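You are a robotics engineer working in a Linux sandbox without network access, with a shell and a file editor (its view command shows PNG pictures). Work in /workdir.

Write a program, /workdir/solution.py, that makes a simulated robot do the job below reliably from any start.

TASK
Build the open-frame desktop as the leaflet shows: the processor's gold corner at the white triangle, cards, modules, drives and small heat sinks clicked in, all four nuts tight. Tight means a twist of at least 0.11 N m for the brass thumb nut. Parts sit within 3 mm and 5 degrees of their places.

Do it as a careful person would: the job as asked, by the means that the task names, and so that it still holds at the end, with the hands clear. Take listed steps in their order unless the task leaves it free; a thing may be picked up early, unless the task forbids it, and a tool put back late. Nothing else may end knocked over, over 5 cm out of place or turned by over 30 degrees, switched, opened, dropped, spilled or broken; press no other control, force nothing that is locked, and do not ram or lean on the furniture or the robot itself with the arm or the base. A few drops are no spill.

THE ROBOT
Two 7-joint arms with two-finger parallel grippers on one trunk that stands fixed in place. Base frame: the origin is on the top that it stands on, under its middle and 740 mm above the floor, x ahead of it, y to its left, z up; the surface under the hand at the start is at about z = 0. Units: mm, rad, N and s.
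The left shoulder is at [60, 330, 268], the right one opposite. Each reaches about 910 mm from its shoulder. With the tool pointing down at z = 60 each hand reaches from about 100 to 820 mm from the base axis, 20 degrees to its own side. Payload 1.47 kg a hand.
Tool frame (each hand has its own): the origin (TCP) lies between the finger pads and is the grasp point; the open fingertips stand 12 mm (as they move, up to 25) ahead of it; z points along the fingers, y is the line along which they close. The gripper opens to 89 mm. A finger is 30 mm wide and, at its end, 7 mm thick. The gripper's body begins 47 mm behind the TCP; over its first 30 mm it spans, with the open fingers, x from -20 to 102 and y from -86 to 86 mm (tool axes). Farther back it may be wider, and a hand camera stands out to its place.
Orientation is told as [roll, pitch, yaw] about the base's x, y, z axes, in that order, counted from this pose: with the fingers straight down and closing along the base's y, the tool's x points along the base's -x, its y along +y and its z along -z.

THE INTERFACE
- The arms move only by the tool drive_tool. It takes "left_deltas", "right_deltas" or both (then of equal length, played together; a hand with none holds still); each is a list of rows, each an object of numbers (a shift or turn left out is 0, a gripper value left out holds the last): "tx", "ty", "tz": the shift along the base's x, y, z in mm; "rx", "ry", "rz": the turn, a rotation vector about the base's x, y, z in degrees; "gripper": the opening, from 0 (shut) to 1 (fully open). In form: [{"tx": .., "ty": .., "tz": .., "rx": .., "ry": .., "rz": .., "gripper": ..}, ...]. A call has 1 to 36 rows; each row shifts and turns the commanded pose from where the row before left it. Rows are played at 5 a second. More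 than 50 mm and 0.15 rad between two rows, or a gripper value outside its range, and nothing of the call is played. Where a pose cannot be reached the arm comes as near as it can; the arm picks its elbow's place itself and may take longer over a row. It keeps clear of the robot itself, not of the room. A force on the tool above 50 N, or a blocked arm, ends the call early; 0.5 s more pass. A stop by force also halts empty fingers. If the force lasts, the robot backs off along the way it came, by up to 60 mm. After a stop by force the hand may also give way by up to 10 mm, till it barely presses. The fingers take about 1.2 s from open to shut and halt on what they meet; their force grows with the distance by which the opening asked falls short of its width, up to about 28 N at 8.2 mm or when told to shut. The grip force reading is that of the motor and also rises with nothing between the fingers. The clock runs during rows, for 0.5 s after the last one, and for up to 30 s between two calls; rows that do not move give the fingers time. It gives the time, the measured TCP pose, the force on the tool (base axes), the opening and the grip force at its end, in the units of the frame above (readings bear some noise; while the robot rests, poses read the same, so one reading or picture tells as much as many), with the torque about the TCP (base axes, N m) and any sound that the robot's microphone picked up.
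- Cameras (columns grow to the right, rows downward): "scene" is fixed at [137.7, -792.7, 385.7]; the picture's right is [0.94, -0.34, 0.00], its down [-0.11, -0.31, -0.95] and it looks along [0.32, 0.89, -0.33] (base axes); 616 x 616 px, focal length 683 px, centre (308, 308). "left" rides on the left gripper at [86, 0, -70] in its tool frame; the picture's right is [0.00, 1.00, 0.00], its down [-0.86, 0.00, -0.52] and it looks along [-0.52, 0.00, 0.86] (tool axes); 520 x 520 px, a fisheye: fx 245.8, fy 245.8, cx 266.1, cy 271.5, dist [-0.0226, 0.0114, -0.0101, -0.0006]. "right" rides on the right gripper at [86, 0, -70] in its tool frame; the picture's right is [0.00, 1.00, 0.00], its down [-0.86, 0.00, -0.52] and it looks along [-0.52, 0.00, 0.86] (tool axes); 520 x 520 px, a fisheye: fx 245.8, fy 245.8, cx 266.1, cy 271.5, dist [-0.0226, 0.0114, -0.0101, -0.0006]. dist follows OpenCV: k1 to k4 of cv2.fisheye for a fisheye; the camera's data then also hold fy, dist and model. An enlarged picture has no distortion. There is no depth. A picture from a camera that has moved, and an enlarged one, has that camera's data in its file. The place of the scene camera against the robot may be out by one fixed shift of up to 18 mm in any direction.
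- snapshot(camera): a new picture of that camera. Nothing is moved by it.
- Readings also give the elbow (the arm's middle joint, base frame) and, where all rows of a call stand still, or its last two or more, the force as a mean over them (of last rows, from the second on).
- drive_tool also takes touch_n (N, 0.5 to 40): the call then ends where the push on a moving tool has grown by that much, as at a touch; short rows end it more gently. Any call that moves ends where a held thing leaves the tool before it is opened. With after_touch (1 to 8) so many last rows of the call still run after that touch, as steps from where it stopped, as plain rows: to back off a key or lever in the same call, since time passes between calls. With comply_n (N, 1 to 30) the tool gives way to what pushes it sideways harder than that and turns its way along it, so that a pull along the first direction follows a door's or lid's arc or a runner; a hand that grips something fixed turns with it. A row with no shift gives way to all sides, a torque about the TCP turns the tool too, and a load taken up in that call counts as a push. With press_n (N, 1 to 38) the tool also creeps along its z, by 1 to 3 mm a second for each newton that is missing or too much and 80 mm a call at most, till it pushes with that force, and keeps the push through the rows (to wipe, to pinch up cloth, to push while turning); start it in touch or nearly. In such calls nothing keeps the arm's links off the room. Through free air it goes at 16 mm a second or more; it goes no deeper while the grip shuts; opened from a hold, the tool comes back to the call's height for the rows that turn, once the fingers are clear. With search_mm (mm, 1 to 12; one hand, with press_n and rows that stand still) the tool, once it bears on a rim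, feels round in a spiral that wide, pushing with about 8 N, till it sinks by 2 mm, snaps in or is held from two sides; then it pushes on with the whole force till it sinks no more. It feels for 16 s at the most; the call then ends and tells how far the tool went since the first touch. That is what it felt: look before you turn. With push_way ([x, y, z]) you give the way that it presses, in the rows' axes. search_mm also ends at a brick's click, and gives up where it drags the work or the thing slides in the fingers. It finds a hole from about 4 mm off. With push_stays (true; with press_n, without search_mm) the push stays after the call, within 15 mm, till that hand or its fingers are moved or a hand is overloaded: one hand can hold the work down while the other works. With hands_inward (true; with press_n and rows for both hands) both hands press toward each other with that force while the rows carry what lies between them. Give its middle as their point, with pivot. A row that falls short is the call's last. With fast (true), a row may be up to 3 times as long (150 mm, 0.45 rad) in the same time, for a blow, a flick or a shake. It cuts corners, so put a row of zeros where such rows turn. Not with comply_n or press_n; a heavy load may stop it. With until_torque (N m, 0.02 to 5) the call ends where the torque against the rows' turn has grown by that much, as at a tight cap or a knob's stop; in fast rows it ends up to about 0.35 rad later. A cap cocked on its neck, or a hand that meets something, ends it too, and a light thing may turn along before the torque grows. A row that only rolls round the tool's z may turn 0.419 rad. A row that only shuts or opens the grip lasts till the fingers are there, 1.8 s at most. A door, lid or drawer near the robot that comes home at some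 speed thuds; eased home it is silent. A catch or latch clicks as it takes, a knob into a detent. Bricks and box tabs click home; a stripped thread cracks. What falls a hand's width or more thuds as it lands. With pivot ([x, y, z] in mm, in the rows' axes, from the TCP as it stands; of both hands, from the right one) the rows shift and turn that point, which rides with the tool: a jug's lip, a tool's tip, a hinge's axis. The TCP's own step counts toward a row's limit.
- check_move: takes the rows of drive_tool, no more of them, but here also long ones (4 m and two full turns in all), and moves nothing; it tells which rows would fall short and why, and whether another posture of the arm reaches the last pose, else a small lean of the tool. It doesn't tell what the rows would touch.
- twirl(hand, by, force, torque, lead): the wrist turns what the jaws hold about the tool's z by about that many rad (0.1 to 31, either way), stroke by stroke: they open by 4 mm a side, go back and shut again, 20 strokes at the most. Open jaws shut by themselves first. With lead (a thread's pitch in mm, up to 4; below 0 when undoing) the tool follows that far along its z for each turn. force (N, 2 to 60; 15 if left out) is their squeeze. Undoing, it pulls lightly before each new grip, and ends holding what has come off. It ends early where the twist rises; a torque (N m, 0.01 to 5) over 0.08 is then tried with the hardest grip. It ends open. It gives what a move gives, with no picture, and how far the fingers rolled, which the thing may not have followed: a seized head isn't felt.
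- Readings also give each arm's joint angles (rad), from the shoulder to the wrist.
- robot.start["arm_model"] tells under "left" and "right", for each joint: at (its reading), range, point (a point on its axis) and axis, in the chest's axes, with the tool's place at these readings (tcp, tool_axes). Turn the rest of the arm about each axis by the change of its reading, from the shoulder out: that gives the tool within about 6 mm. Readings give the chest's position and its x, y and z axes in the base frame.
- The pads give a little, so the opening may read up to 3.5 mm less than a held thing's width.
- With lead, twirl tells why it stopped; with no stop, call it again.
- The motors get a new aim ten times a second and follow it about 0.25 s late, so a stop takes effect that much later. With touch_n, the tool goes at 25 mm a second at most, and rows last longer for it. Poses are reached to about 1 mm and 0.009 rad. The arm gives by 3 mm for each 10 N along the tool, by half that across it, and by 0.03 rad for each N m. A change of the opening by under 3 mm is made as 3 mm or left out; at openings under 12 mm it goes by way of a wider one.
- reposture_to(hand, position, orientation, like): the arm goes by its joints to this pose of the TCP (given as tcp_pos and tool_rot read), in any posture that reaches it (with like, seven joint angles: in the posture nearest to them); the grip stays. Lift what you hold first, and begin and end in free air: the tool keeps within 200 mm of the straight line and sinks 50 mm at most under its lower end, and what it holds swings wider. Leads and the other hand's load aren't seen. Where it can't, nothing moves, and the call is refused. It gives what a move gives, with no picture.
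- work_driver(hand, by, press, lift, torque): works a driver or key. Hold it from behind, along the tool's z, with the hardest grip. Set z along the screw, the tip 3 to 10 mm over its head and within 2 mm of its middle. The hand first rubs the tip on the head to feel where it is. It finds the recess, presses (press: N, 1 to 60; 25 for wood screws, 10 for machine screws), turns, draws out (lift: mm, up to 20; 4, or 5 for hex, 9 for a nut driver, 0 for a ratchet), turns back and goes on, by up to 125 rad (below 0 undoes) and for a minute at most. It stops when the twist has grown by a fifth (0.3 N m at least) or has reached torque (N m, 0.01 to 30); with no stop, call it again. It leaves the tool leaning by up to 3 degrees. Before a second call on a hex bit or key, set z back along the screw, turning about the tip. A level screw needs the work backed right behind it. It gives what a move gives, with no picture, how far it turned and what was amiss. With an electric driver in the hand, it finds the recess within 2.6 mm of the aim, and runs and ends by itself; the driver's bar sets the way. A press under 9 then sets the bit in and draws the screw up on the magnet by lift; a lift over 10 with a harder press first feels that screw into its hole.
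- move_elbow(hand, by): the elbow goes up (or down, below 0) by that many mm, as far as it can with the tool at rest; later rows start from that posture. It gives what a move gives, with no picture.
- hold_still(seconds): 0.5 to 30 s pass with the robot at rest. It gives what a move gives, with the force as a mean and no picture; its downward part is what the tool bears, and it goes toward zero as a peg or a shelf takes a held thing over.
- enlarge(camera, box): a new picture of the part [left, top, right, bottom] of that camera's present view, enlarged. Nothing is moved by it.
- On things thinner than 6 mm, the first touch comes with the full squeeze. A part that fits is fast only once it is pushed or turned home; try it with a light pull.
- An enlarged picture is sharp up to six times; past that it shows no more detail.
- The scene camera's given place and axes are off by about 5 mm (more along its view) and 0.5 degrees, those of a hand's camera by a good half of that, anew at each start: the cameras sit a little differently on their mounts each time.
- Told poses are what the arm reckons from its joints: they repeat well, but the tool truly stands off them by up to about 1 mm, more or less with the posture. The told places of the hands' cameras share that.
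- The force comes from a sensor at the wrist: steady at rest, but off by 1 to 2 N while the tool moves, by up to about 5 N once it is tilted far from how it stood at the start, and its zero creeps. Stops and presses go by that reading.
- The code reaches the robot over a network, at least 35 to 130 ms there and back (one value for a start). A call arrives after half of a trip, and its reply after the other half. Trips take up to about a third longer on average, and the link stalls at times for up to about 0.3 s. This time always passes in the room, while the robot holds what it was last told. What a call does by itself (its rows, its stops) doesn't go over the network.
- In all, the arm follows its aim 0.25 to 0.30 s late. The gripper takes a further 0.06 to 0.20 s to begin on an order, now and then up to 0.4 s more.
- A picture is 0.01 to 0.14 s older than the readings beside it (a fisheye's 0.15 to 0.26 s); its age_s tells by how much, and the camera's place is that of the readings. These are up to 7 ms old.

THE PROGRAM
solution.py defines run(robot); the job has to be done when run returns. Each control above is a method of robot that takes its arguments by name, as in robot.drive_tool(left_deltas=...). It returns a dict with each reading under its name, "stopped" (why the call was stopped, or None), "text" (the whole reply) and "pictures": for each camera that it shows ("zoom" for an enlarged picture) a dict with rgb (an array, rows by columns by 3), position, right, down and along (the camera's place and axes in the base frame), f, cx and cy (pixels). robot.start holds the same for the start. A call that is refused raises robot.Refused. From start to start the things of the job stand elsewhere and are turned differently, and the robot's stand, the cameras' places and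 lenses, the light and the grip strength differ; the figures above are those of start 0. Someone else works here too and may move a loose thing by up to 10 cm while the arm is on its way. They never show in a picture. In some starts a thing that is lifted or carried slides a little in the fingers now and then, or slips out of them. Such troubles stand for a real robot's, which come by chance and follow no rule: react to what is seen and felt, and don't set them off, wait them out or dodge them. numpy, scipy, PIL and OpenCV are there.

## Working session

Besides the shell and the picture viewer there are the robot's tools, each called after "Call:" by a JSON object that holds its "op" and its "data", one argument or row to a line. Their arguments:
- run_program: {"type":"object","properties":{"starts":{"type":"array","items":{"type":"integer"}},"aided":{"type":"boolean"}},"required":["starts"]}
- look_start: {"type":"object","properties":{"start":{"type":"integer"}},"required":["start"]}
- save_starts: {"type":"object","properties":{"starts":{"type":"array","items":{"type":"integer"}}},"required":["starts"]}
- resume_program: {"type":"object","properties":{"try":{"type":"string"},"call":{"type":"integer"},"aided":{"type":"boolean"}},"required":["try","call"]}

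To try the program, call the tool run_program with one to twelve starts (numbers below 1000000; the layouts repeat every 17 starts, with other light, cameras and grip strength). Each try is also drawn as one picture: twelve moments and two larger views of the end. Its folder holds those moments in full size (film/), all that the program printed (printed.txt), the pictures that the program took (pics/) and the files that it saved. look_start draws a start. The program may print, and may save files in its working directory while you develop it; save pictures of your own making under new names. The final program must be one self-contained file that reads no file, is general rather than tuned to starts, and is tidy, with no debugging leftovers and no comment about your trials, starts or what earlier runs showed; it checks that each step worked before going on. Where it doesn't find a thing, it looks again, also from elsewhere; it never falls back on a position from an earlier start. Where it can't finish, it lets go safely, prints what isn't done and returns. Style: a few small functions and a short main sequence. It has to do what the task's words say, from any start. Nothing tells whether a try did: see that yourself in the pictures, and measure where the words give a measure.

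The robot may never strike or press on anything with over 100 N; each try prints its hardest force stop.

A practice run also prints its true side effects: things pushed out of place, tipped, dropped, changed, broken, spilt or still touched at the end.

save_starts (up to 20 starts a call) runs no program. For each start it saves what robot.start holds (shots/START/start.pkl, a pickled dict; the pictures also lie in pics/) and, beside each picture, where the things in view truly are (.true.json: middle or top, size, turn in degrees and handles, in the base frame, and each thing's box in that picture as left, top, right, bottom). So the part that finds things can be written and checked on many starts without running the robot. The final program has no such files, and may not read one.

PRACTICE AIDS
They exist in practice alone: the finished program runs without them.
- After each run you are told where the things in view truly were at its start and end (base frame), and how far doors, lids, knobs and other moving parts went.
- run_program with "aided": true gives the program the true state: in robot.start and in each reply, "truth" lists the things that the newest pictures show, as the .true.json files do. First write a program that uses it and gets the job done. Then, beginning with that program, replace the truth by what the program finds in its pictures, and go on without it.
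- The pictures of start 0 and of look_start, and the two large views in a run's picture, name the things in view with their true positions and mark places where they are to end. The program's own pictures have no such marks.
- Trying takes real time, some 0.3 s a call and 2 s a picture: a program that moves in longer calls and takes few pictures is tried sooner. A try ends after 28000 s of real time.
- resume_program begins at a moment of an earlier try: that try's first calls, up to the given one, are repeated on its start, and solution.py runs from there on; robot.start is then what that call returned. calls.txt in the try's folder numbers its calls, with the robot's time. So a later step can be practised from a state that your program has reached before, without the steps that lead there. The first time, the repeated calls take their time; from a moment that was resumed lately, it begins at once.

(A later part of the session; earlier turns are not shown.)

```bash
cd /workdir; cat lg.py; python3 lg.py 020 | cut -c1-220 | head -150
```

```text
"""lg.py RUN [part indices] [-v] [-b]: compact view of dev.txt (-b: only parts with trouble)"""
import sys,re,glob
verbose='-v' in sys.argv; idx=[int(a) for a in sys.argv[2:] if a[0]!='-']
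for f in sorted(glob.glob(f'/workdir/runs/{sys.argv[1]}{"" if "start" in sys.argv[1] else "*"}/dev.txt')):
  print('##',f.split('/')[-2])
  for t in open(f).read().split('=====')[1:]:
    L=t.splitlines(); out=[]; k=int(L[0].split()[0])
    if idx and k not in idx: continue
    if '-b' in sys.argv and 'SAY' not in t.replace('SAY The desk','') and 'RESULT True' in t and 'heard\': \'t' not in t: continue
    if verbose:
        print('\n'.join(l[:200].replace(', ',',').replace("the force on the tool changed by as much as was asked;",'touch') for l in L if (not ' repos ' in l or 'stopped' in l or 'heard' in l) and ' hold_ ' not in l)); continue
    for l in L[1:]:
        w=l.split()
        if l.startswith('STATE'): out.append('@'+w[3]) if w[1][0]!='s' else None
        elif l.startswith('  fit'): out.append('%s%s:%.1f'%({'take':'T','check_hold':'h','check_frame':'f'}.get(w[1],'s'),w[3][2:],sum(x*x for x in eval(re.search(r'd (\[.*?\])',l).group(1)))**.5))
        elif l.startswith('search') and 'TROUBLE' not in l: out.append('S'+re.search(r'r(\d+) q(\S+)',l).group(1)+'q'+re.search(r' q\d(\S+)',l).group(1)+(lambda m:'e%.0f'%sum(x*x for x in eval(m.group(1)))**.5 if m else '')(re.search(r'err (\[.*?\])',l)))
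        elif l.startswith('choose') and 'TROUBLE' not in l: m=re.search(r'(left|right) (\[.*\])',l); g=eval(m.group(2)); out.append(m.group(1)[0].upper()+str([x[0] for x in g]).replace(' ','')) if g[0][3] else None
        elif l.startswith('HEIGHT'): z='z%s'%eval(re.search(r'\[.*?\]',l).group(0))[2]; out.append(z) if z!=out[-1] else None
        elif l.startswith(('press_home','screw_down')) and 'TROUBLE' not in l: out.append(w[1][0]+w[2][0])
        elif l.startswith(('SAY','RESULT F')): out.append('{'+re.sub(r'the | of the fingers|'+L[0].split(None,1)[1],'',l.split(': ')[-1]).strip()[:40]+'}')
        elif 'heard' in l and 'TEXT' not in l: out.append('<'+re.search(r"'heard': '(.*?)'",l).group(1)+'>')
        elif l.startswith('INJECT'): out.append('**'+w[1]+'**')
        elif l.startswith('GAVE'): out.append('GAVEUP')
        elif 'pivot' in l: out.append('%')
        elif 'search_mm' in l: out.append('~')
        elif 'passed its limit' in l or 'left the' in l or 'REFUSED' in l or 'blocked' in l: out.append('!R' if 'REFUSED' in l else '!'+l.strip()[:12]+l[-50:])
    print(L[0].strip()[:9],*out)
## 020_start39
0 process @89 S22q.52e2 L[30.6] T.54:0.5 h.37:0.9 **carry** <thud> {slipped out} S600q.55e1 S22q.68e2 R[30.6] T.36:2.0 h.38:1.9 !184 t344 reptool; the commanded pose is now the measured one'} {slipped out} S600q.43e2 S22
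3 process @311 S22q.75e1 L[60.0] T.68:2.4 h.69:1.3 h.73:0.3 f.29:1.4 h.69:0.1 f.24:0.2 z53.8 z-1.4 z-1.3 s.58:1.6
4 cooler  @349 S22q.62e1 L[60.0] T.44:2.0 h.49:0.9 h.47:0.2 f.27:0.2 h.48:0.3 f.25:0.4 z26.7 z-1.0 s.33:0.9
5 thumb n @389 S22q.89 R[17.6] T.30:1.6 h.23:1.4 **carry** <thud> {slipped out} S600q.61 S22q.66 L[17.6,17.6] T.49:0.2 !482 t863 drild thing left the tool; the commanded pose is no'} {slipped out} S600q.93 S22q.88 L[17.6
13 coin c @603 S22q.40e1 R[3.2] T.58:0.6 !617 t1252 drld thing left the tool; the commanded pose is no'} {slipped out} S600q.43e67 S22q.40e73 L[3.2] T.61:1.0 {fingers missed} S600q.66e75 S22q.23e80 S600q.44e8 S22q.47e11 
## 020_start44
0 process @92 S22q.55e2 R[30.6] T.54:1.0 h.34:1.2 **carry** <thud> {slipped out} S600q.63e1 S22q.68e1 R[30.6] T.41:0.3 h.36:2.0 h.28:0.7 f.27:0.9 h.28:0.2 f.26:0.1 z8.1 z0.0 s.35:0.6
3 process @204 S22q.76e1 L[60.0] T.59:1.2 h.53:0.4 h.49:0.3 f.31:1.0 h.50:0.5 f.24:0.2 z52.9 z-0.8 s.52:0.8
4 cooler  @242 S22q.56e1 R[60.0] T.42:0.5 h.46:0.5 h.44:0.9 f.35:1.1 h.45:0.1 f.33:0.1 z26.5 z-1.9 z-1.7 s.32:0.5
5 thumb n @282 S22q.87 L[17.6] T.62:1.3 h.60:0.9 **carry** {slipped out} S600q.94 S22q.87 L[17.6] T.65:1.2 h.58:0.4 h.45:0.5 f.25:0.8 h.49:0.2 f.26:0.5 z12.1 z4.6 ~ z4.4 f.23:0.4 !400 t660 twi 2.72, -0.51, 0.78, -3.08] E
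13 coin c @494 S22q.32e1 R[3.2] T.58:0.3 **lift** {slipped out} S600q.51e1 S22q.47e1 R[3.2] T.58:1.0 h.25:7.2 h.26:0.4 f.47:1.2 h.25:0.4 f.46:0.4 z9.5 z-1.6 z-4.5 f.42:0.9 PF f.41:0.3 PF {is not home} S600q.48e407 S22q.4
```

```bash
cd /workdir; python3 lg.py 020_start39 0 5 13; python3 lg.py 020_start44 5 13; python3 lg.py 020_start44 5 -v | tail -40
```

```text
## 020_start39
0 process @89 S22q.52e2 L[30.6] T.54:0.5 h.37:0.9 **carry** <thud> {slipped out} S600q.55e1 S22q.68e2 R[30.6] T.36:2.0 h.38:1.9 !184 t344 reptool; the commanded pose is now the measured one'} {slipped out} S600q.43e2 S22q.45e1 R[30.6,37.5,30.6] T.50:1.8 h.48:1.7 h.52:0.6 T.85:1.9 h.58:1.6 h.66:0.4 T.38:1.9 h.52:1.3 h.40:1.3 f.21:1.9 h.41:0.5 f.20:0.2 z6.7 z0.7 z0.8 s.39:0.6
5 thumb n @389 S22q.89 R[17.6] T.30:1.6 h.23:1.4 **carry** <thud> {slipped out} S600q.61 S22q.66 L[17.6,17.6] T.49:0.2 !482 t863 drild thing left the tool; the commanded pose is no'} {slipped out} S600q.93 S22q.88 L[17.6,17.6] T.36:1.0 h.36:0.8 !R h.45:0.5 T.68:1.1 h.66:0.9 h.40:1.9 f.25:1.8 h.32:0.3 f.27:0.8 z11.9 z10.0 ~ z5.4 ~ z5.0 f.46:1.4 ST
13 coin c @603 S22q.40e1 R[3.2] T.58:0.6 !617 t1252 drld thing left the tool; the commanded pose is no'} {slipped out} S600q.43e67 S22q.40e73 L[3.2] T.61:1.0 {fingers missed} S600q.66e75 S22q.23e80 S600q.44e8 S22q.47e11 R[3.2] T.40:0.7 {fingers missed} S600q.43e8 S22q.38e1 R[3.2] T.67:1.3 **lift** {slipped out} GAVEUP {RESULT False} {chipset heat sink, regulator heat sink, }
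## 020_start44
5 thumb n @282 S22q.87 L[17.6] T.62:1.3 h.60:0.9 **carry** {slipped out} S600q.94 S22q.87 L[17.6] T.65:1.2 h.58:0.4 h.45:0.5 f.25:0.8 h.49:0.2 f.26:0.5 z12.1 z4.6 ~ z4.4 f.23:0.4 !400 t660 twi 2.72, -0.51, 0.78, -3.08] E [112.0, 419.0, 547.0] !TEXT the lef measured one | fingers rolled: 4.206 | strokes: 2 !403 t678 twi 2.73, -0.48, 0.77, -3.08] E [109.0, 418.0, 548.0] !TEXT the lef measured one | fingers rolled: 4.189 | strokes: 2 SF {is not home} S600q.64 S22q.78 R[17.6] T.49:1.4 f.28:1.4 ST
13 coin c @494 S22q.32e1 R[3.2] T.58:0.3 **lift** {slipped out} S600q.51e1 S22q.47e1 R[3.2] T.58:1.0 h.25:7.2 h.26:0.4 f.47:1.2 h.25:0.4 f.46:0.4 z9.5 z-1.6 z-4.5 f.42:0.9 PF f.41:0.3 PF {is not home} S600q.48e407 S22q.40e407 R[3.2] T.23:1.9 {fingers missed} S600q.49e406 S22q.37e406 L[3.2] T.86:2.7 {fingers missed} GAVEUP {RESULT False} {chipset heat sink, regulator heat sink, }
screw_down SCREWED False after 8.4 (61.7s)
SAY thumb nut: the thumb nut is not home
  411 t696 drive l 1x{gripper: 1.0} {} -> [186.1,381.3,309.1] F [0.6,-0.2,0.0] g 88.7 
follow frame [0.3,-0.3,0.3,-0.1,0.0,0.2]
follow parts rack [0.0,0.0,0.3,0.0,0.0,0.0]
follow card rack [-0.1,0.0,0.3,0.0,0.0,0.0]
STATE s456 call 456 real 792
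  truth []
search thumb nut r600 q0.64 at [270.5,93.3,80.1] up [0.0,0.01,1.0] err  (12.8s)
STATE s466 call 466 real 824
  truth []
search thumb nut r22 q0.78 at [270.6,93.1,80.9] up [0.0,0.0,1.0] err  (8.2s)
choose thumb nut right [(17.6,[0.0,0.0,30.0],[0.0,0.0,-1.0],1.1)] (4.7s)
  468 t791 drive r 1x{gripper: 0.29} {} -> [308.1,-330.3,621.2] F [-1.0,0.9,-0.2] g 26.1 
  fit take #472 q0.49 d [-0.61,1.22,-0.27] [1.7,-0.8,-0.3] f1471 err 
  473 t798 drive r 2x{tx: -1.58,ty: -0.73,tz: -20.31,rx: 1.65,ry: -0.83,rz: -0.29} {} -> [268.8,92.4,150.2] F [-1.1,0.2,0.7] g 26.1 
  474 t801 drive r 12x{tx: 0.77,ty: 1.4,tz: -44.97} {touch_n: 5} -> [269.8,93.4,105.7] F [-1.3,0.3,0.7] g 26.1 
  475 t802 drive r 1x{gripper: 0.0} {} -> [270.3,93.1,105.8] F [0.7,-0.5,1.3] g 18.0 
  476 t803 drive r 5x{tx: 0.73,ty: -0.5,tz: 22.72,rx: -0.11,ry: -0.12,rz: -0.08} {touch_n: np.float64(7.1)} -> [269.9,92.6,105.6] F [-1.3,-2.0,1.4] g 18.0 {'stopped': ' the force on the tool 
  477 t804 drive r 1x{tx: 0.4,ty: 0.5,tz: 0.2,rx: 0.06,ry: -0.11,rz: -0.06} {touch_n: 10} -> [269.9,92.7,105.6] F [-1.7,-3.0,2.0] g 18.0 
  478 t805 drive r 1x{gripper: 0.29} {} -> [270.1,94.0,106.0] F [-0.8,0.4,0.8] g 26.1 
  479 t807 drive r 4x{tx: -1.7,ty: -1.38,tz: 65.14,rx: 0.34,ry: -0.22,rz: 0.06} {} -> [268.8,92.5,171.0] F [-1.1,0.4,0.5] g 26.1 
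  480 t808 drive r 1x{gripper: 0.29} {} -> [268.8,92.6,171.1] F [-1.1,0.4,0.5] g 26.1 
  fit check_frame #483 q0.28 d [-0.91,-1.05,-0.37] [-0.1,-0.1,0.0] f823 err 
  484 t812 drive r 1x{} {} -> [270.5,92.7,139.5] F [-1.1,0.6,0.7] g 26.1 
  485 t814 drive r 8x{tx: -1.02,ty: -0.94,tz: -37.85,rx: -0.07,ry: -0.08} {touch_n: 5} -> [269.5,91.6,101.6] F [-1.1,0.3,0.1] g 26.1 
  486 t868 twirl r  {hand: right,by: 16,lead: 0.7,torque: 0.16} -> [269.8,92.3,98.9] F [-1.0,0.3,0.5] g 28.1 {'fingers rolled': 16.005,'strokes': 6} J [1.36,0.19,-0.25,2.22,0.05,0.73,1.9
     TEXT stops so far: 2 | fingers rolled: 16.005 | strokes: 6
  487 t872 drive r 15x{rx: -1.41,ry: -0.29,rz: 97.74} {} -> [270.3,92.4,99.0] F [-1.1,0.3,0.6] g 28.1 
  488 t875 drive r 15x{tx: -0.55,ty: -0.61,tz: 0.91,rx: -0.76,rz: 99.48} {touch_n: 5} -> [269.9,92.8,100.3] F [-1.1,0.2,0.7] g 28.1 
  489 t926 twirl r  {hand: right,by: 16,lead: 0.7,torque: 0.16} -> [269.9,92.3,98.6] F [-1.1,0.0,0.7] g 27.5 {'fingers rolled': 16.005,'strokes': 6} J [0.94,0.19,0.17,2.22,-0.05,0.73,2.0
     TEXT stops so far: 2 | fingers rolled: 16.005 | strokes: 6
  490 t930 drive r 15x{rx: -0.55,ry: -0.59,rz: 99.81} {} -> [269.9,92.2,98.5] F [-1.1,0.1,0.8] g 27.5 
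  491 t933 drive r 15x{tx: -0.65,ty: -0.61,tz: 0.93,rx: -0.43,ry: -0.48,rz: 97.31} {touch_n: 5} -> [270.1,92.5,100.6] F [-0.8,0.1,0.7] g 27.5 
  492 t971 twirl r  {hand: right,by: 16,lead: 0.7,torque: 0.16} -> [269.7,92.5,99.6] F [-1.2,0.4,0.9] g 27.5 {'stopped': 'the twist at the wrist rose to the torque asked for','fingers rolled':
     TEXT stops so far: 2 | fingers rolled: 6.336 | strokes: 5 | stopped: the twist at the wrist rose to the torque asked for
  493 t972 drive r 1x{gripper: 0.29} {} -> [269.7,92.5,99.5] F [-1.0,0.3,1.0] g 24.9 
  494 t974 drive r 4x{tx: -0.27,ty: -0.11,tz: 64.9} {} -> [269.3,92.5,164.4] F [-1.2,0.3,0.9] g 24.9 
screw_down SCREWED True after 46.7 (158.6s)
RESULT True
```

```bash
cd /workdir; python3 lg.py 020_start39 0 -v | grep -v "^ *[0-9]* t[0-9]* drive.*gripper" | head -70 | cut -c1-210
```

```text
## 020_start39
 0 processor
STATE 0 call 89 real 259
search processor r22 q0.52 at [446.4,-81.6,18.6] up [0.0,0.0,1.0] err [-0.6,-0.6,-1.4] (0.5s)
choose processor left [(30.6,[0.0,0.0,27.0],[0.0,0.0,-1.0],1.5)] (0.1s)
  fit take #102 q0.54 d [0.45,-0.31,-0.02] [0.1,-0.1,0.1] f1478 err [-0.2,-0.9,-1.4]
  103 t200 drive l 2x{tx: 0.31,ty: -0.33,tz: -20.02,rx: 0.05,ry: -0.1,rz: 0.1} {} -> [447.2,-82.4,87.7] F [0.2,0.1,0.1] g 38.8 
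  104 t203 drive l 12x{ty: 0.14,tz: -46.2} {touch_n: 5} -> [447.2,-82.1,42.4] F [0.0,0.2,0.1] g 38.8 
  106 t206 drive l 5x{tx: 0.88,ty: -0.53,tz: 24.94,rx: -0.16,ry: -0.07,rz: 0.11} {touch_n: np.float64(7.743901578180468)} -> [447.8,-82.4,67.5] F [0.0,0.4,-0.2] g 30.8 
  107 t207 drive l 3x{tz: 38.0} {} -> [447.8,-82.6,105.3] F [0.1,-0.1,0.0] g 30.8 
  fit check_hold #109 q0.37 d [0.21,0.4,0.83] [0.2,0.1,0.1] f977 err [0.3,-0.9,-0.6]
choose processor left [(31.8,[0.0,0.0,27.0],[0.0,0.0,-1.0],0.0)] (0.0s)
INJECT carry [440.8,16.2,146.4]
     TEXT left joints allow a turn about the tool's z of: [3.84,-2.269] | heard: thud
offer TROUBLE the processor slipped out of the fingers
SAY processor: the processor slipped out of the fingers
follow frame [1.3,-0.3,0.0,0.0,0.0,0.2]
follow parts rack [0.3,0.8,0.4,0.1,0.0,-0.1]
follow card rack [0.0,-0.3,0.0,0.0,0.0,-0.1]
STATE s160 call 160 real 346
  truth [(160,[450.0,23.0,2.0],0)]
search processor r600 q0.55 at [450.7,22.3,2.4] up [0.0,0.0,1.0] err [0.7,-0.7,0.4] (22.1s)
STATE s170 call 170 real 391
  truth [(170,[450.0,23.0,2.0],0)]
search processor r22 q0.68 at [451.1,21.7,2.1] up [0.0,0.0,1.0] err [1.1,-1.3,0.1] (13.7s)
choose processor right [(30.6,[0.0,0.0,27.0],[0.0,0.0,-1.0],2.2)] (0.0s)
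  fit take #176 q0.36 d [-1.84,0.71,-0.4] [-0.4,-0.1,-0.1] f1480 err [-0.7,-0.6,-0.3]
  177 t333 drive r 2x{tx: -1.94,ty: 1.23,tz: -20.4,rx: -0.37,ry: -0.05,rz: -0.15} {} -> [449.3,21.9,71.1] F [0.5,0.4,-0.1] g 38.5 
  178 t336 drive r 12x{tx: -0.05,ty: -0.14,tz: -46.2} {touch_n: 5} -> [449.9,22.3,24.6] F [0.7,0.7,-0.1] g 38.5 
  180 t339 drive r 5x{tx: 0.28,ty: 0.07,tz: 23.62,rx: -0.09,ry: 0.08,rz: -0.23} {touch_n: np.float64(16.2)} -> [449.8,22.4,48.2] F [0.8,0.5,-0.9] g 31.1 
  181 t340 drive r 3x{tz: 38.0} {} -> [450.2,22.6,87.0] F [0.7,0.5,-0.2] g 31.1 
  fit check_hold #183 q0.38 d [0.29,-1.17,1.5] [0.1,0.6,0.3] f884 err [-1.3,-0.2,-0.7]
choose processor right [(32.1,[0.0,1.0,27.0],[0.01,0.0,-1.0],0.0)] (0.0s)
  184 t344 repos r  {hand: right} -> [335.3,220.7,141.8] F [0.8,0.7,0.5] g 0.0 {'stopped': ' the held thing left the tool; the commanded pose is no','stopped (right hand)': 'the held thing left t
offer TROUBLE the processor slipped out of the fingers
SAY processor: the processor slipped out of the fingers
follow frame [0.1,-0.1,0.0,0.0,0.0,0.0]
follow parts rack [0.1,0.1,0.3,0.1,0.0,0.0]
follow card rack [-0.1,0.0,0.1,0.0,0.0,0.0]
STATE s233 call 233 real 481
  truth [(233,[368.0,191.0,28.0],12)]
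search processor r600 q0.43 at [368.3,190.3,26.3] up [0.22,0.03,0.97] err [0.3,-0.7,-1.7] (22.1s)
STATE s243 call 243 real 526
  truth [(243,[368.0,191.0,28.0],12)]
search processor r22 q0.45 at [368.0,190.0,27.4] up [0.18,0.04,0.98] err [0.0,-1.0,-0.6] (14.9s)
choose processor right [(30.6,[12.0,0.0,27.0],[0.0,0.0,-1.0],2.6),(37.5,[0.0,6.0,-16.0],[0.0,-0.71,0.71],7.6),(30.6,[0.0,0.0,27.0],[0.0,0.0,-1.0],12.2)] (11.1s)
  fit take #249 q0.50 d [-1.74,0.3,-0.32] [-0.2,0.4,-0.4] f1440 err [-1.7,-0.8,-0.9]
  250 t479 drive r 2x{tx: -0.77,ty: -2.99,tz: -19.98,rx: -0.24,ry: 0.38,rz: -0.41} {} -> [364.1,191.4,97.4] F [1.2,1.0,0.3] g 38.5 
  251 t482 drive r 12x{tx: 0.8,ty: -8.52,tz: -45.4} {touch_n: 5} -> [365.7,183.3,52.1] F [1.2,0.6,0.5] g 38.5 
  253 t485 drive r 5x{tx: 0.78,ty: 1.42,tz: 24.29,rx: 0.05,ry: -0.16,rz: 0.04} {touch_n: np.float64(17.5)} -> [366.8,184.5,76.3] F [1.3,0.9,-0.4] g 30.8 
  254 t486 drive r 3x{tz: 38.0} {} -> [366.9,184.6,114.9] F [1.3,0.4,-0.5] g 30.8 
  fit check_hold #256 q0.48 d [0.43,-1.01,1.31] [0.0,0.5,0.0] f844 err [-1.0,0.2,0.0]
choose processor right [(31.8,[12.0,1.0,27.0],[0.01,0.0,-1.0],0.0),(37.5,[0.0,-6.0,-16.0],[0.0,0.71,0.71],4.7),(30.6,[0.0,0.0,27.0],[0.0,0.0,-1.0],9.4)] (4.3s)
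  fit check_hold #262 q0.52 d [-0.47,0.19,-0.31] [0.0,-0.7,-0.1] f856 err [-0.5,0.5,0.7]
  fit take #266 q0.85 d [0.88,-0.87,-1.39] [0.2,0.4,0.1] f1487 err [0.3,-0.4,0.0]
  267 t509 drive l 2x{tx: -12.41,ty: -11.11,tz: -12.12,rx: 0.3,ry: 0.02,rz: 0.85} {} -> [399.5,238.0,181.5] F [-0.4,-0.4,0.1] g 45.5 
  268 t512 drive l 12x{tx: -26.84,ty: -25.37,tz: -25.71} {touch_n: 5} -> [372.9,212.0,155.8] F [-0.7,-0.6,0.3] g 45.5 
  271 t516 drive r 4x{tx: -39.78,ty: -50.31,tz: 11.29,rx: -0.11,ry: -0.16,rz: -0.06} {} -> [294.8,136.1,171.0] F [0.3,0.7,0.1] g 38.8 
  fit check_hold #273 q0.58 d [0.26,0.77,1.35] [-0.3,0.8,-0.1] f1083 err [-0.1,-1.0,-0.8]
choose processor left [(38.4,[1.0,-7.0,-18.0],[0.01,0.7,0.72],0.0),(30.6,[0.0,0.0,27.0],[0.0,0.0,-1.0],4.6)] (0.2s)
  fit check_hold #279 q0.66 d [-0.09,0.39,0.06] [0.1,0.2,-0.1] f1100 err [0.7,-1.0,-0.3]
  fit take #283 q0.38 d [-0.78,1.21,1.21] [-0.4,-1.0,-0.7] f1480 err [-0.2,0.3,0.6]
  284 t535 drive r 2x{tx: -5.94,ty: 12.57,tz: -14.04,rx: -0.36,ry: -0.92,rz: -0.91} {} -> [455.5,-173.4,250.2] F [0.6,0.4,0.0] g 38.8 
  285 t538 drive r 12x{tx: -9.47,ty: 26.58,tz: -36.58} {touch_n: 5} -> [446.2,-146.2,214.3] F [1.0,0.6,0.0] g 38.8 
  288 t542 drive l 4x{tx: 3.09,ty: 63.59,tz: -13.59,rx: -0.19,ry: -0.02,rz: -0.15} {} -> [442.0,-53.9,168.7] F [-0.4,-0.9,-0.2] g 45.1 
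  fit check_hold #290 q0.52 d [0.17,-0.46,1.19] [-0.2,0.0,0.1] f887 err [0.2,0.3,0.3]
choose processor right [(32.1,[0.0,1.0,27.0],[0.0,0.0,-1.0],0.0)] (0.0s)
  fit check_hold #295 q0.40 d [-0.06,-1.01,0.89] [0.3,-2.3,0.1] f907 err [-1.2,0.3,0.1]
  fit check_frame #297 q0.21 d [-1.79,-0.23,0.55] [0.1,0.1,-0.3] f665 err 
  298 t556 drive r 7x{tx: -0.84,ty: -1.31,tz: -30.6,rx: 2.45,ry: -0.16,rz: -0.21} {touch_n: 4} -> [321.7,232.6,65.0] F [0.9,0.3,0.0] g 30.8 
```

```bash
cd /workdir; grep -n -A16 "^ *39[4-9] t" runs/020_start44/dev.txt | sed -n 1,40p | cut -c1-330
```

```text
298:  394 t644 drive l 1x{gripper: 0.29} {} -> [274.5, 82.8, 170.3] F [0.5, -0.2, -0.3] g 25.5 
299:  395 t647 repos l  {hand: left} -> [270.2, 92.4, 139.2] F [0.3, 0.0, -0.1] g 25.5 
300-  fit check_frame #397 q0.23 d [-0.27, 0.28, -0.01] [0.0, -0.1, 0.0] f893 err 
301:  398 t649 drive l 1x{} {} -> [270.2, 92.3, 139.4] F [0.5, -0.1, -0.1] g 25.5 
302:  399 t651 drive l 8x{tx: -0.4, ty: 0.28, tz: -36.56, ry: -0.09} {touch_n: 5} -> [269.9, 92.6, 102.8] F [0.5, -0.2, 0.2] g 25.5 
303-  400 t660 twirl l  {hand: left, by: 16, lead: 0.7, torque: 0.16} -> [270.6, 92.2, 102.0] F [-0.1, -0.7, 1.6] g 18.0 {'stopped': 'the arm was blocked; the commanded pose is now the meas', 'fingers rolled': 4.206, 'strokes': 2} J [1.69, -0.44, -0.88, 2.72, -0.51, 0.78, -3.08] E [112.0, 419.0, 547.0]
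304-     TEXT the left forearm leant on something, up to 24 N | stops so far: 1 | stopped: the arm was blocked; the commanded pose is now the measured one | fingers rolled: 4.206 | strokes: 2
305-  401 t664 drive l 20x{rx: -0.67, ry: -1.86, rz: 133.23} {} -> [270.8, 93.5, 102.3] F [-0.3, 4.3, 2.0] g 18.0 
306-  402 t670 drive l 23x{tx: -0.73, ty: 0.73, tz: 0.19, rx: -0.69, ry: -1.7, rz: 156.05} {touch_n: 5} -> [269.9, 92.6, 102.4] F [-2.6, 1.3, 1.5] g 18.0 
307-  403 t678 twirl l  {hand: left, by: 16, lead: 0.7, torque: 0.16} -> [270.7, 92.6, 101.8] F [-0.1, -0.9, 1.3] g 18.0 {'stopped': 'the arm was blocked; the commanded pose is now the meas', 'fingers rolled': 4.189, 'strokes': 2} J [1.66, -0.44, -0.87, 2.73, -0.48, 0.77, -3.08] E [109.0, 418.0, 548.0]
308-     TEXT the left forearm leant on something, up to 38 N | stops so far: 2 | stopped: the arm was blocked; the commanded pose is now the measured one | fingers rolled: 4.189 | strokes: 2
309-  404 t682 drive l 20x{rx: -0.27, ry: -0.7, rz: 133.24} {} -> [270.7, 93.6, 101.8] F [0.0, 3.8, 1.2] g 18.0 
310-  405 t688 drive l 23x{tx: -0.83, ty: 0.33, rx: -0.31, ry: -1.06, rz: 154.68} {touch_n: 5} -> [270.2, 92.8, 102.1] F [-0.4, 0.2, 0.0] g 18.0 {'stopped': ' the force on the tool changed by as much as was asked;'}
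311-  406 t689 drive l 1x{gripper: 0.29} {} -> [270.2, 92.8, 102.1] F [0.5, -0.3, -0.1] g 25.5 
312-  407 t690 drive l 4x{tx: 0.34, ty: -0.4, tz: 65.0, rz: -0.06} {} -> [270.6, 92.5, 167.3] F [0.6, -0.5, -0.2] g 25.5 
313-screw_down SCREWED False after 8.4 (61.7s)
314-SAY thumb nut: the thumb nut is not home
315-  408 t692 repos l  {hand: left} -> [228.4, 22.7, 258.7] F [0.5, -0.3, -0.2] g 25.5 
316-  409 t693 repos l  {hand: left} -> [265.4, 369.5, 395.6] F [0.5, -0.2, -0.4] g 25.5 
317-  410 t694 repos l  {hand: left} -> [185.8, 381.4, 308.8] F [0.5, -0.1, -0.1] g 25.5 
318-  411 t696 drive l 1x{gripper: 1.0} {} -> [186.1, 381.3, 309.1] F [0.6, -0.2, 0.0] g 88.7 
```

```bash
cd /workdir; python3 lg.py 020_start44 13 -v | grep -v "^ *[0-9]* t[0-9]* drive.*gripper\|^STATE\|^follow" | cut -c1-190;
```

```text
## 020_start44
 13 coin cell
search coin cell r22 q0.32 at [497.0,-203.5,17.5] up [0.0,0.0,1.0] err [-1.0,0.5,-0.5] (0.3s)
choose coin cell right [(3.2,[0.0,0.0,38.0],[0.0,0.0,-1.0],1.8)] (1.7s)
  fit take #504 q0.58 d [0.28,-0.1,-0.01] [0.0,0.0,0.0] f1473 err [-0.7,0.4,-0.5]
  505 t990 drive r 2x{tx: 0.24,ty: -0.03,tz: -20.01,rx: -0.03,rz: -0.02} {} -> [497.2,-203.5,90.9] F [-1.2,0.4,0.9] g 11.6 
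  506 t993 drive r 12x{tx: -0.1,ty: 0.07,tz: -45.0} {touch_n: 5} -> [497.5,-203.5,46.5] F [-1.1,0.4,1.1] g 11.6 
  508 t996 drive r 5x{ty: 0.08,tz: 22.48,rx: 0.02,rz: 0.05} {touch_n: np.float64(4.4395481858276815)} -> [497.5,-203.7,69.5] F [-1.5,0.5,1.1] g 3.2 
  509 t997 drive r 3x{tz: 38.0} {} -> [497.6,-203.6,106.8] F [-1.2,0.3,0.9] g 3.2 
INJECT lift [497.6,-203.6,106.8]
SAY coin cell: the coin cell slipped out of the fingers
  truth [(560,[498.0,-203.0,18.0],9)]
search coin cell r600 q0.51 at [496.9,-202.7,17.7] up [-0.01,0.0,1.0] err [-1.1,0.3,-0.3] (9.0s)
  truth [(569,[498.0,-203.0,18.0],9)]
search coin cell r22 q0.47 at [497.1,-202.8,17.9] up [-0.01,0.0,1.0] err [-0.9,0.2,-0.1] (4.9s)
choose coin cell right [(3.2,[0.0,0.0,38.0],[0.0,0.0,-1.0],1.8)] (1.8s)
  fit take #573 q0.58 d [0.88,-0.01,-0.43] [-0.2,0.0,0.0] f1473 err [-0.1,0.2,-0.6]
  574 t1089 drive r 2x{tx: 0.82,ty: 0.4,tz: -20.43,rx: -0.22,ry: -0.02,rz: -0.03} {} -> [498.4,-202.5,90.9] F [-0.8,0.5,0.6] g 11.3 
  575 t1092 drive r 12x{tx: -0.07,ty: 0.09,tz: -45.0} {touch_n: 5} -> [498.1,-202.3,46.9] F [-0.9,0.4,0.5] g 11.3 
  577 t1095 drive r 5x{tx: 0.82,ty: -0.19,tz: 22.68,rx: 0.17,ry: -0.07} {touch_n: np.float64(4.4395481858276815)} -> [499.8,-203.0,69.7] F [-0.8,0.4,0.4] g 3.2 
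  578 t1096 drive r 3x{tz: 38.0} {} -> [499.8,-202.9,107.2] F [-0.9,0.3,0.5] g 3.2 
  fit check_hold #580 q0.25 d [-3.18,-1.31,6.3] [-0.7,-10.9,0.7] f1250 err [-2.4,1.4,-6.9]
choose coin cell right [(4.2,[2.0,-4.0,46.0],[-0.01,0.19,-0.98],0.0)] (0.2s)
  fit check_hold #583 q0.26 d [-0.21,0.17,-0.24] [-0.1,0.0,-0.1] f1371 err [-0.8,-1.4,-7.5]
  fit check_frame #585 q0.47 d [-0.71,0.18,1.0] [-0.1,0.0,-0.1] f890 err 
  586 t1104 drive r 7x{tx: -1.03,ty: 0.83,tz: -31.13,rx: -0.11,ry: 0.05,rz: -0.21} {touch_n: 4} -> [152.9,7.4,84.3] F [-1.2,0.2,0.6] g 3.2 
  fit check_hold #588 q0.25 d [0.26,-0.06,0.31] [-0.1,0.0,-0.2] f1373 err [-1.3,-0.6,-7.1]
  fit check_frame #590 q0.46 d [0.03,0.28,0.23] [-0.1,-0.1,0.1] f747 err 
  591 t1108 drive r 3x{tx: 0.16,ty: -0.16,tz: -4.59,rx: -0.04,ry: 0.03,rz: -0.12} {touch_n: 4} -> [153.1,7.6,79.8] F [-1.5,0.3,0.7] g 3.2 
HEIGHT feel [0.8,0.6,9.5]
  592 t1110 drive r 8x{tz: -17.52} {touch_n: 4} -> [153.1,8.1,68.7] F [-1.1,0.3,0.5] g 3.2 {'stopped': ' touch'}
HEIGHT feel [0.8,1.0,-1.6]
  593 t1111 drive r 1x{tz: -2.0} {} -> [153.0,7.1,67.0] F [-2.4,0.2,1.1] g 3.2 
  594 t1112 drive r 1x{tx: -0.06,ty: 0.69,tz: -2.15} {} -> [153.0,7.9,65.0] F [-3.7,-0.1,1.2] g 3.2 
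  595 t1112 drive r 1x{tx: -0.04,ty: -0.89,tz: 0.45,ry: 0.06,rz: 0.01} {} -> [153.1,7.5,65.8] F [-4.1,1.1,0.1] g 3.2 
HEIGHT set_ [0.7,0.4,-4.5]
  597 t1115 drive r 4x{tx: 0.67,ty: -13.23,tz: 64.3,rx: -0.22,ry: 0.23} {} -> [153.9,-6.4,130.2] F [-1.1,0.4,0.5] g 10.7 
  fit check_frame #601 q0.42 d [0.4,-0.74,-0.2] [-0.1,0.0,-0.1] f752 err 
  602 t1122 drive r 4x{tx: 0.28,ty: -0.41,tz: -27.96,rx: -0.1,ry: 0.04,rz: -0.1} {touch_n: 4} -> [152.1,10.8,77.9] F [-0.7,0.4,0.9] g 0.0 
  603 t1123 drive r 11x{tz: -26.0} {touch_n: 4} -> [151.8,11.0,67.7] F [-1.0,0.3,1.0] g 0.0 {'stopped': ' touch'}
  604 t1124 drive r 1x{tz: -2.0} {} -> [151.9,12.1,67.4] F [-1.2,0.4,5.0] g 0.0 
  605 t1125 drive r 1x{tx: -0.09,ty: -0.76,tz: -3.0} {} -> [152.1,12.0,67.3] F [-1.3,-0.3,10.8] g 0.0 
  606 t1126 drive r 1x{tx: -0.24,ty: -0.76,tz: -4.0} {} -> [152.0,12.0,67.2] F [-2.5,-3.8,20.3] g 0.0 
  607 t1126 drive r 1x{tx: -0.29,ty: -1.0,tz: -4.0} {} -> [152.0,11.9,67.1] F [-2.3,-5.4,26.3] g 0.0 
  608 t1127 drive r 1x{tx: -0.27,ty: -1.0,tz: -4.0} {} -> [152.0,11.9,67.0] F [-2.4,-8.7,35.7] g 0.0 
  609 t1128 drive r 1x{tx: -0.28,ty: -1.0,tz: -2.92} {} -> [151.9,11.9,67.0] F [-2.5,-10.9,42.4] g 0.0 
  610 t1129 drive r 4x{tx: 1.27,ty: 5.42,tz: 19.22,rx: 0.71,ry: -0.23,rz: -0.11} {} -> [151.8,12.1,67.5] F [-0.8,-0.5,3.3] g 0.0 
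  611 t1131 drive r 4x{tx: -0.8,ty: -1.2,tz: 38.92,rx: -0.74,ry: 0.38,rz: 0.04} {} -> [151.1,10.2,105.6] F [-0.9,0.7,0.6] g 0.0 
press_home PRESSED False (15.3s)
  fit check_frame #614 q0.41 d [0.11,0.24,-0.19] [0.0,0.0,0.0] f751 err 
  615 t1134 drive r 4x{tx: 0.12,ty: 0.25,tz: -28.12,rx: -0.02} {touch_n: 4} -> [151.2,10.6,77.0] F [-0.8,0.4,0.4] g 0.0 
  616 t1136 drive r 11x{tz: -26.0} {touch_n: 4} -> [151.1,11.4,67.5] F [-0.7,0.4,1.3] g 0.0 {'stopped': ' touch'}
  617 t1137 drive r 1x{tz: -2.0} {} -> [151.2,11.9,67.6] F [-0.6,0.2,4.6] g 0.0 
  618 t1138 drive r 1x{tx: -0.06,ty: -0.37,tz: -2.83} {} -> [151.2,12.2,67.5] F [-0.7,-1.4,9.3] g 0.0 
  619 t1139 drive r 1x{tx: -0.07,ty: -0.74,tz: -4.0} {} -> [151.3,12.1,67.4] F [-3.0,-3.9,18.5] g 0.0 
  620 t1140 drive r 1x{tx: -0.37,ty: -0.92,tz: -4.0} {} -> [151.3,12.1,67.3] F [-3.2,-7.0,27.6] g 0.0 
  621 t1140 drive r 1x{tx: -0.39,ty: -1.0,tz: -4.0} {} -> [151.3,12.1,67.2] F [-3.7,-10.0,37.1] g 0.0 
  622 t1141 drive r 1x{tx: -0.44,ty: -1.0,tz: -2.48} {} -> [151.3,12.0,67.2] F [-3.6,-11.8,43.2] g 0.0 
  623 t1142 drive r 4x{tx: 1.53,ty: 4.63,tz: 19.01,rx: 0.58,ry: -0.25} {} -> [151.2,12.0,67.7] F [-0.7,0.5,1.8] g 0.0 
  624 t1144 drive r 4x{tx: -0.08,ty: -1.05,tz: 38.61,rx: -0.64,ry: 0.23,rz: 0.04} {} -> [150.3,10.3,106.6] F [-0.6,0.4,0.6] g 0.0 
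press_home PRESSED False (15.4s)
SAY coin cell: the coin cell is not home
  truth [(673,[152.0,11.0,34.0],27)]
search coin cell r600 q0.48 at [498.1,-202.2,27.9] up [-0.01,-0.19,0.98] err [346.1,-213.2,-6.1] (8.1s)
  truth [(685,[152.0,11.0,34.0],27)]
search coin cell r22 q0.40 at [497.5,-202.6,17.6] up [0.0,0.0,1.0] err [345.5,-213.6,-16.4] (5.3s)
choose coin cell right [(3.2,[0.0,0.0,38.0],[0.0,0.0,-1.0],1.9)] (1.7s)
  fit take #689 q0.23 d [1.67,0.26,-0.86] [0.4,0.0,0.1] f1471 err [347.2,-213.4,-17.2]
  690 t1240 drive r 2x{tx: 1.63,ty: -0.31,tz: -20.86,rx: 0.43,rz: 0.05} {} -> [499.4,-203.2,90.8] F [-0.7,0.5,0.3] g 11.3 
  691 t1243 drive r 12x{tx: -0.11,ty: 0.3,tz: -45.0} {touch_n: 5} -> [499.3,-203.3,45.6] F [-1.0,0.5,0.4] g 11.3 
  694 t1247 drive r 4x{tx: 0.09,ty: -0.98,tz: 65.24,rx: -0.15,ry: -0.12,rz: 0.09} {} -> [499.2,-204.0,111.3] F [-0.5,0.5,0.2] g 10.7 
take TROUBLE the fingers missed the coin cell
SAY coin cell: the fingers missed the coin cell
  truth [(742,[152.0,11.0,34.0],27)]
search coin cell r600 q0.49 at [498.0,-202.2,28.0] up [-0.01,-0.19,0.98] err [346.0,-213.2,-6.0] (8.8s)
  truth [(751,[152.0,11.0,34.0],27)]
search coin cell r22 q0.37 at [497.1,-202.3,18.0] up [0.0,0.0,1.0] err [345.1,-213.3,-16.0] (5.2s)
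choose coin cell left [(3.2,[0.0,0.0,38.0],[0.0,0.0,-1.0],2.0)] (1.9s)
  fit take #757 q0.86 d [-0.07,2.54,-0.81] [0.2,0.0,0.0] f1476 err [345.0,-210.7,-16.8]
  758 t1344 drive l 2x{tx: -0.08,ty: 2.28,tz: -20.81,rx: 0.17,ry: 0.01,rz: 0.03} {} -> [496.9,-200.2,90.3] F [1.0,-0.1,-0.4] g 11.3 
  759 t1347 drive l 12x{tx: -0.06,ty: 0.06,tz: -45.0} {touch_n: 5} -> [497.1,-200.0,46.1] F [1.1,-0.3,-0.3] g 11.3 
  762 t1350 drive l 4x{tx: 0.13,ty: -0.04,tz: 65.05,rx: -0.08,ry: 0.1,rz: -0.05} {} -> [496.8,-200.2,111.9] F [1.1,-0.4,-0.3] g 10.7 
take TROUBLE the fingers missed the coin cell
SAY coin cell: the fingers missed the coin cell
GAVE UP
RESULT False
SAY Not done: chipset heat sink,regulator heat sink,thumb nut,thumb nut,thumb nut,memory stick,memory stick,power module,flash module,network card,graphics card,orange disk drive,teal disk
```

```bash
cd /workdir; python3 lg.py 020_start39 13 -v | grep -v "^STATE\|^follow" | cut -c1-190;
```

```text
## 020_start39
 13 coin cell
search coin cell r22 q0.40 at [518.2,-41.6,18.2] up [-0.01,0.0,1.0] err [-0.8,0.4,0.2] (0.4s)
choose coin cell right [(3.2,[0.0,0.0,38.0],[0.0,0.0,-1.0],1.8)] (1.4s)
  610 t1242 drive r 1x{gripper: 0.13} {} -> [395.4,16.7,139.3] F [1.1,0.5,-0.1] g 11.5 
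  fit take #613 q0.58 d [0.61,-0.09,-0.01] [0.0,0.0,-0.1] f1480 err [-0.2,0.3,0.2]
  614 t1246 drive r 2x{tx: 0.6,ty: 0.07,tz: -20.01,rx: -0.04,ry: -0.01,rz: -0.12} {} -> [518.8,-41.3,91.4] F [1.4,0.6,0.4] g 11.5 
  615 t1249 drive r 12x{ty: 0.21,tz: -45.0} {touch_n: 5} -> [518.3,-42.1,47.2] F [1.4,1.0,0.0] g 11.5 
  616 t1250 drive r 1x{gripper: 0.0} {} -> [518.3,-42.2,47.1] F [1.5,1.0,0.1] g 3.1 
  617 t1252 drive r 5x{tx: -0.48,ty: -0.42,tz: 22.44,rx: -0.15,ry: 0.03,rz: 0.07} {touch_n: np.float64(4.4395481858276815)} -> [517.8,-42.1,69.4] F [0.9,0.4,-0.4] g 0.0 {'stopped': ' the hel
SAY coin cell: the coin cell slipped out of the fingers
  621 t1260 drive l 1x{gripper: 1.0} {} -> [151.7,513.7,310.9] F [0.1,0.2,0.4] g 88.9 
  650 t1297 drive r 1x{gripper: 1.0} {} -> [134.6,-173.1,308.3] F [1.2,0.4,-0.2] g 88.9 
  truth [(667,[521.0,-42.0,18.0],7)]
search coin cell r600 q0.43 at [466.1,-79.0,10.4] up [0.94,0.05,0.34] err [-54.9,-37.0,-7.6] (7.7s)
  truth [(676,[521.0,-42.0,18.0],7)]
search coin cell r22 q0.40 at [458.7,-80.3,17.8] up [0.0,0.19,0.98] err [-62.3,-38.3,-0.2] (4.7s)
choose coin cell left [(3.2,[0.0,12.0,38.0],[0.0,-0.26,-0.97],2.3)] (1.5s)
  678 t1344 drive l 1x{gripper: 0.13} {} -> [306.9,329.8,620.5] F [-0.3,0.4,-0.1] g 10.8 
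  fit take #682 q0.61 d [0.87,0.54,0.03] [0.1,-1.4,2.7] f1471 err [-61.4,-37.8,-0.2]
  683 t1350 drive l 2x{tx: -1.35,ty: -1.02,tz: -19.94,rx: 0.07,ry: -1.4,rz: 2.67} {} -> [457.5,-70.7,92.4] F [-0.3,0.2,0.0] g 10.8 
  684 t1353 drive l 12x{tx: 1.29,ty: -3.05,tz: -44.88} {touch_n: 5} -> [458.4,-73.8,48.0] F [0.2,0.3,-0.1] g 10.8 
  685 t1354 drive l 1x{gripper: 0.0} {} -> [458.4,-73.8,47.9] F [0.1,0.4,-0.1] g 0.0 
  686 t1355 drive l 1x{gripper: 0.13} {} -> [458.4,-73.8,47.9] F [0.2,0.3,-0.1] g 10.8 
  687 t1357 drive l 4x{tx: -1.82,ty: 4.54,tz: 65.21,rx: -0.13,ry: 0.03,rz: -0.21} {} -> [456.5,-70.1,113.4] F [0.1,0.4,-0.1] g 10.8 
take TROUBLE the fingers missed the coin cell
SAY coin cell: the fingers missed the coin cell
  690 t1364 drive l 1x{gripper: 1.0} {} -> [151.1,513.4,311.1] F [0.0,0.2,-0.2] g 88.9 
  truth [(735,[521.0,-42.0,18.0],7)]
search coin cell r600 q0.66 at [455.9,-78.9,12.1] up [-0.07,0.19,0.98] err [-65.1,-36.9,-5.9] (8.0s)
  truth [(744,[521.0,-42.0,18.0],7)]
search coin cell r22 q0.23 at [445.1,-65.8,17.0] up [0.08,-0.69,0.72] err [-75.9,-23.8,-1.0] (4.7s)
  truth [(791,[521.0,-42.0,18.0],7)]
search coin cell r600 q0.44 at [519.6,-36.3,23.7] up [0.0,-0.19,0.98] err [-1.4,5.7,5.7] (8.1s)
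  truth [(800,[521.0,-42.0,18.0],7)]
search coin cell r22 q0.47 at [519.8,-41.9,28.6] up [0.01,0.19,0.98] err [-1.2,0.1,10.6] (5.0s)
choose coin cell right [(3.2,[0.0,13.0,33.0],[0.0,-0.5,-0.87],1.6)] (1.9s)
  801 t1525 drive r 1x{gripper: 0.13} {} -> [452.1,-119.0,170.5] F [0.8,1.1,0.3] g 11.5 
  fit take #805 q0.40 d [0.39,0.24,-0.57] [0.9,0.0,0.5] f1478 err [-0.8,0.4,10.0]
  806 t1532 drive r 2x{tx: -6.0,ty: -1.1,tz: -19.5,rx: 0.89,ry: 0.05,rz: 0.45} {} -> [543.3,-40.9,95.8] F [1.6,0.7,0.4] g 11.5 
  807 t1536 drive r 12x{tx: -14.5,ty: -0.53,tz: -42.6} {touch_n: 5} -> [528.6,-41.0,53.4] F [1.2,0.8,0.5] g 11.5 
  808 t1537 drive r 1x{gripper: 0.0} {} -> [528.6,-41.0,53.3] F [1.3,0.7,0.4] g 0.0 
  809 t1538 drive r 1x{gripper: 0.13} {} -> [528.6,-41.0,53.3] F [1.1,1.0,0.4] g 10.8 
  810 t1539 drive r 4x{tx: 20.88,ty: 1.01,tz: 62.18,ry: -0.07,rz: -0.18} {} -> [549.2,-40.5,115.7] F [1.5,1.1,0.5] g 10.8 
take TROUBLE the fingers missed the coin cell
SAY coin cell: the fingers missed the coin cell
  842 t1581 drive r 1x{gripper: 1.0} {} -> [135.2,-173.6,309.3] F [1.0,1.0,0.2] g 88.5 
  truth [(859,[521.0,-42.0,18.0],7)]
search coin cell r600 q0.43 at [520.2,-36.3,23.8] up [0.0,0.2,0.98] err [-0.8,5.7,5.8] (7.4s)
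  truth [(869,[521.0,-42.0,18.0],7)]
search coin cell r22 q0.38 at [519.7,-41.8,18.6] up [0.0,0.0,1.0] err [-1.3,0.2,0.6] (4.7s)
choose coin cell right [(3.2,[0.0,0.0,38.0],[0.0,0.0,-1.0],2.3)] (1.3s)
  870 t1627 drive r 1x{gripper: 0.13} {} -> [539.5,-118.2,184.9] F [1.5,1.0,0.9] g 11.2 
  fit take #873 q0.67 d [1.15,0.31,-0.47] [-0.4,0.0,-0.2] f1482 err [-0.1,0.5,0.2]
  874 t1631 drive r 2x{tx: 1.12,ty: 0.93,tz: -20.47,rx: -0.41,ry: -0.04,rz: -0.22} {} -> [521.1,-41.2,91.5] F [1.7,1.1,0.8] g 11.2 
  875 t1634 drive r 12x{tx: 0.07,ty: -0.11,tz: -45.0} {touch_n: 5} -> [520.7,-41.3,47.2] F [1.8,0.8,0.8] g 11.2 
  876 t1635 drive r 1x{gripper: 0.0} {} -> [520.8,-41.3,47.3] F [1.6,0.8,0.6] g 3.1 
  877 t1637 drive r 5x{tx: -0.03,ty: 0.14,tz: 22.64,rx: -0.02,ry: -0.09,rz: -0.1} {touch_n: np.float64(4.4395481858276815)} -> [521.4,-40.9,69.8] F [1.6,0.6,0.4] g 3.1 
  878 t1638 drive r 3x{tz: 38.0} {} -> [520.6,-41.2,107.9] F [1.5,1.0,0.3] g 3.1 
INJECT lift [520.6,-41.2,107.9]
  879 t1640 drive r 2x{gripper: 0.19} {} -> [520.7,-41.2,108.1] F [0.9,0.9,0.4] g 16.8 
  880 t1641 drive r 1x{gripper: 0} {} -> [520.7,-41.2,108.1] F [1.0,0.9,0.2] g 0.0 
SAY coin cell: the coin cell slipped out of the fingers
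GAVE UP
RESULT False
SAY Not done: chipset heat sink,regulator heat sink,thumb nut,thumb nut,thumb nut,memory stick,memory stick,power module,flash module,network card,graphics card,orange disk drive,teal disk
```

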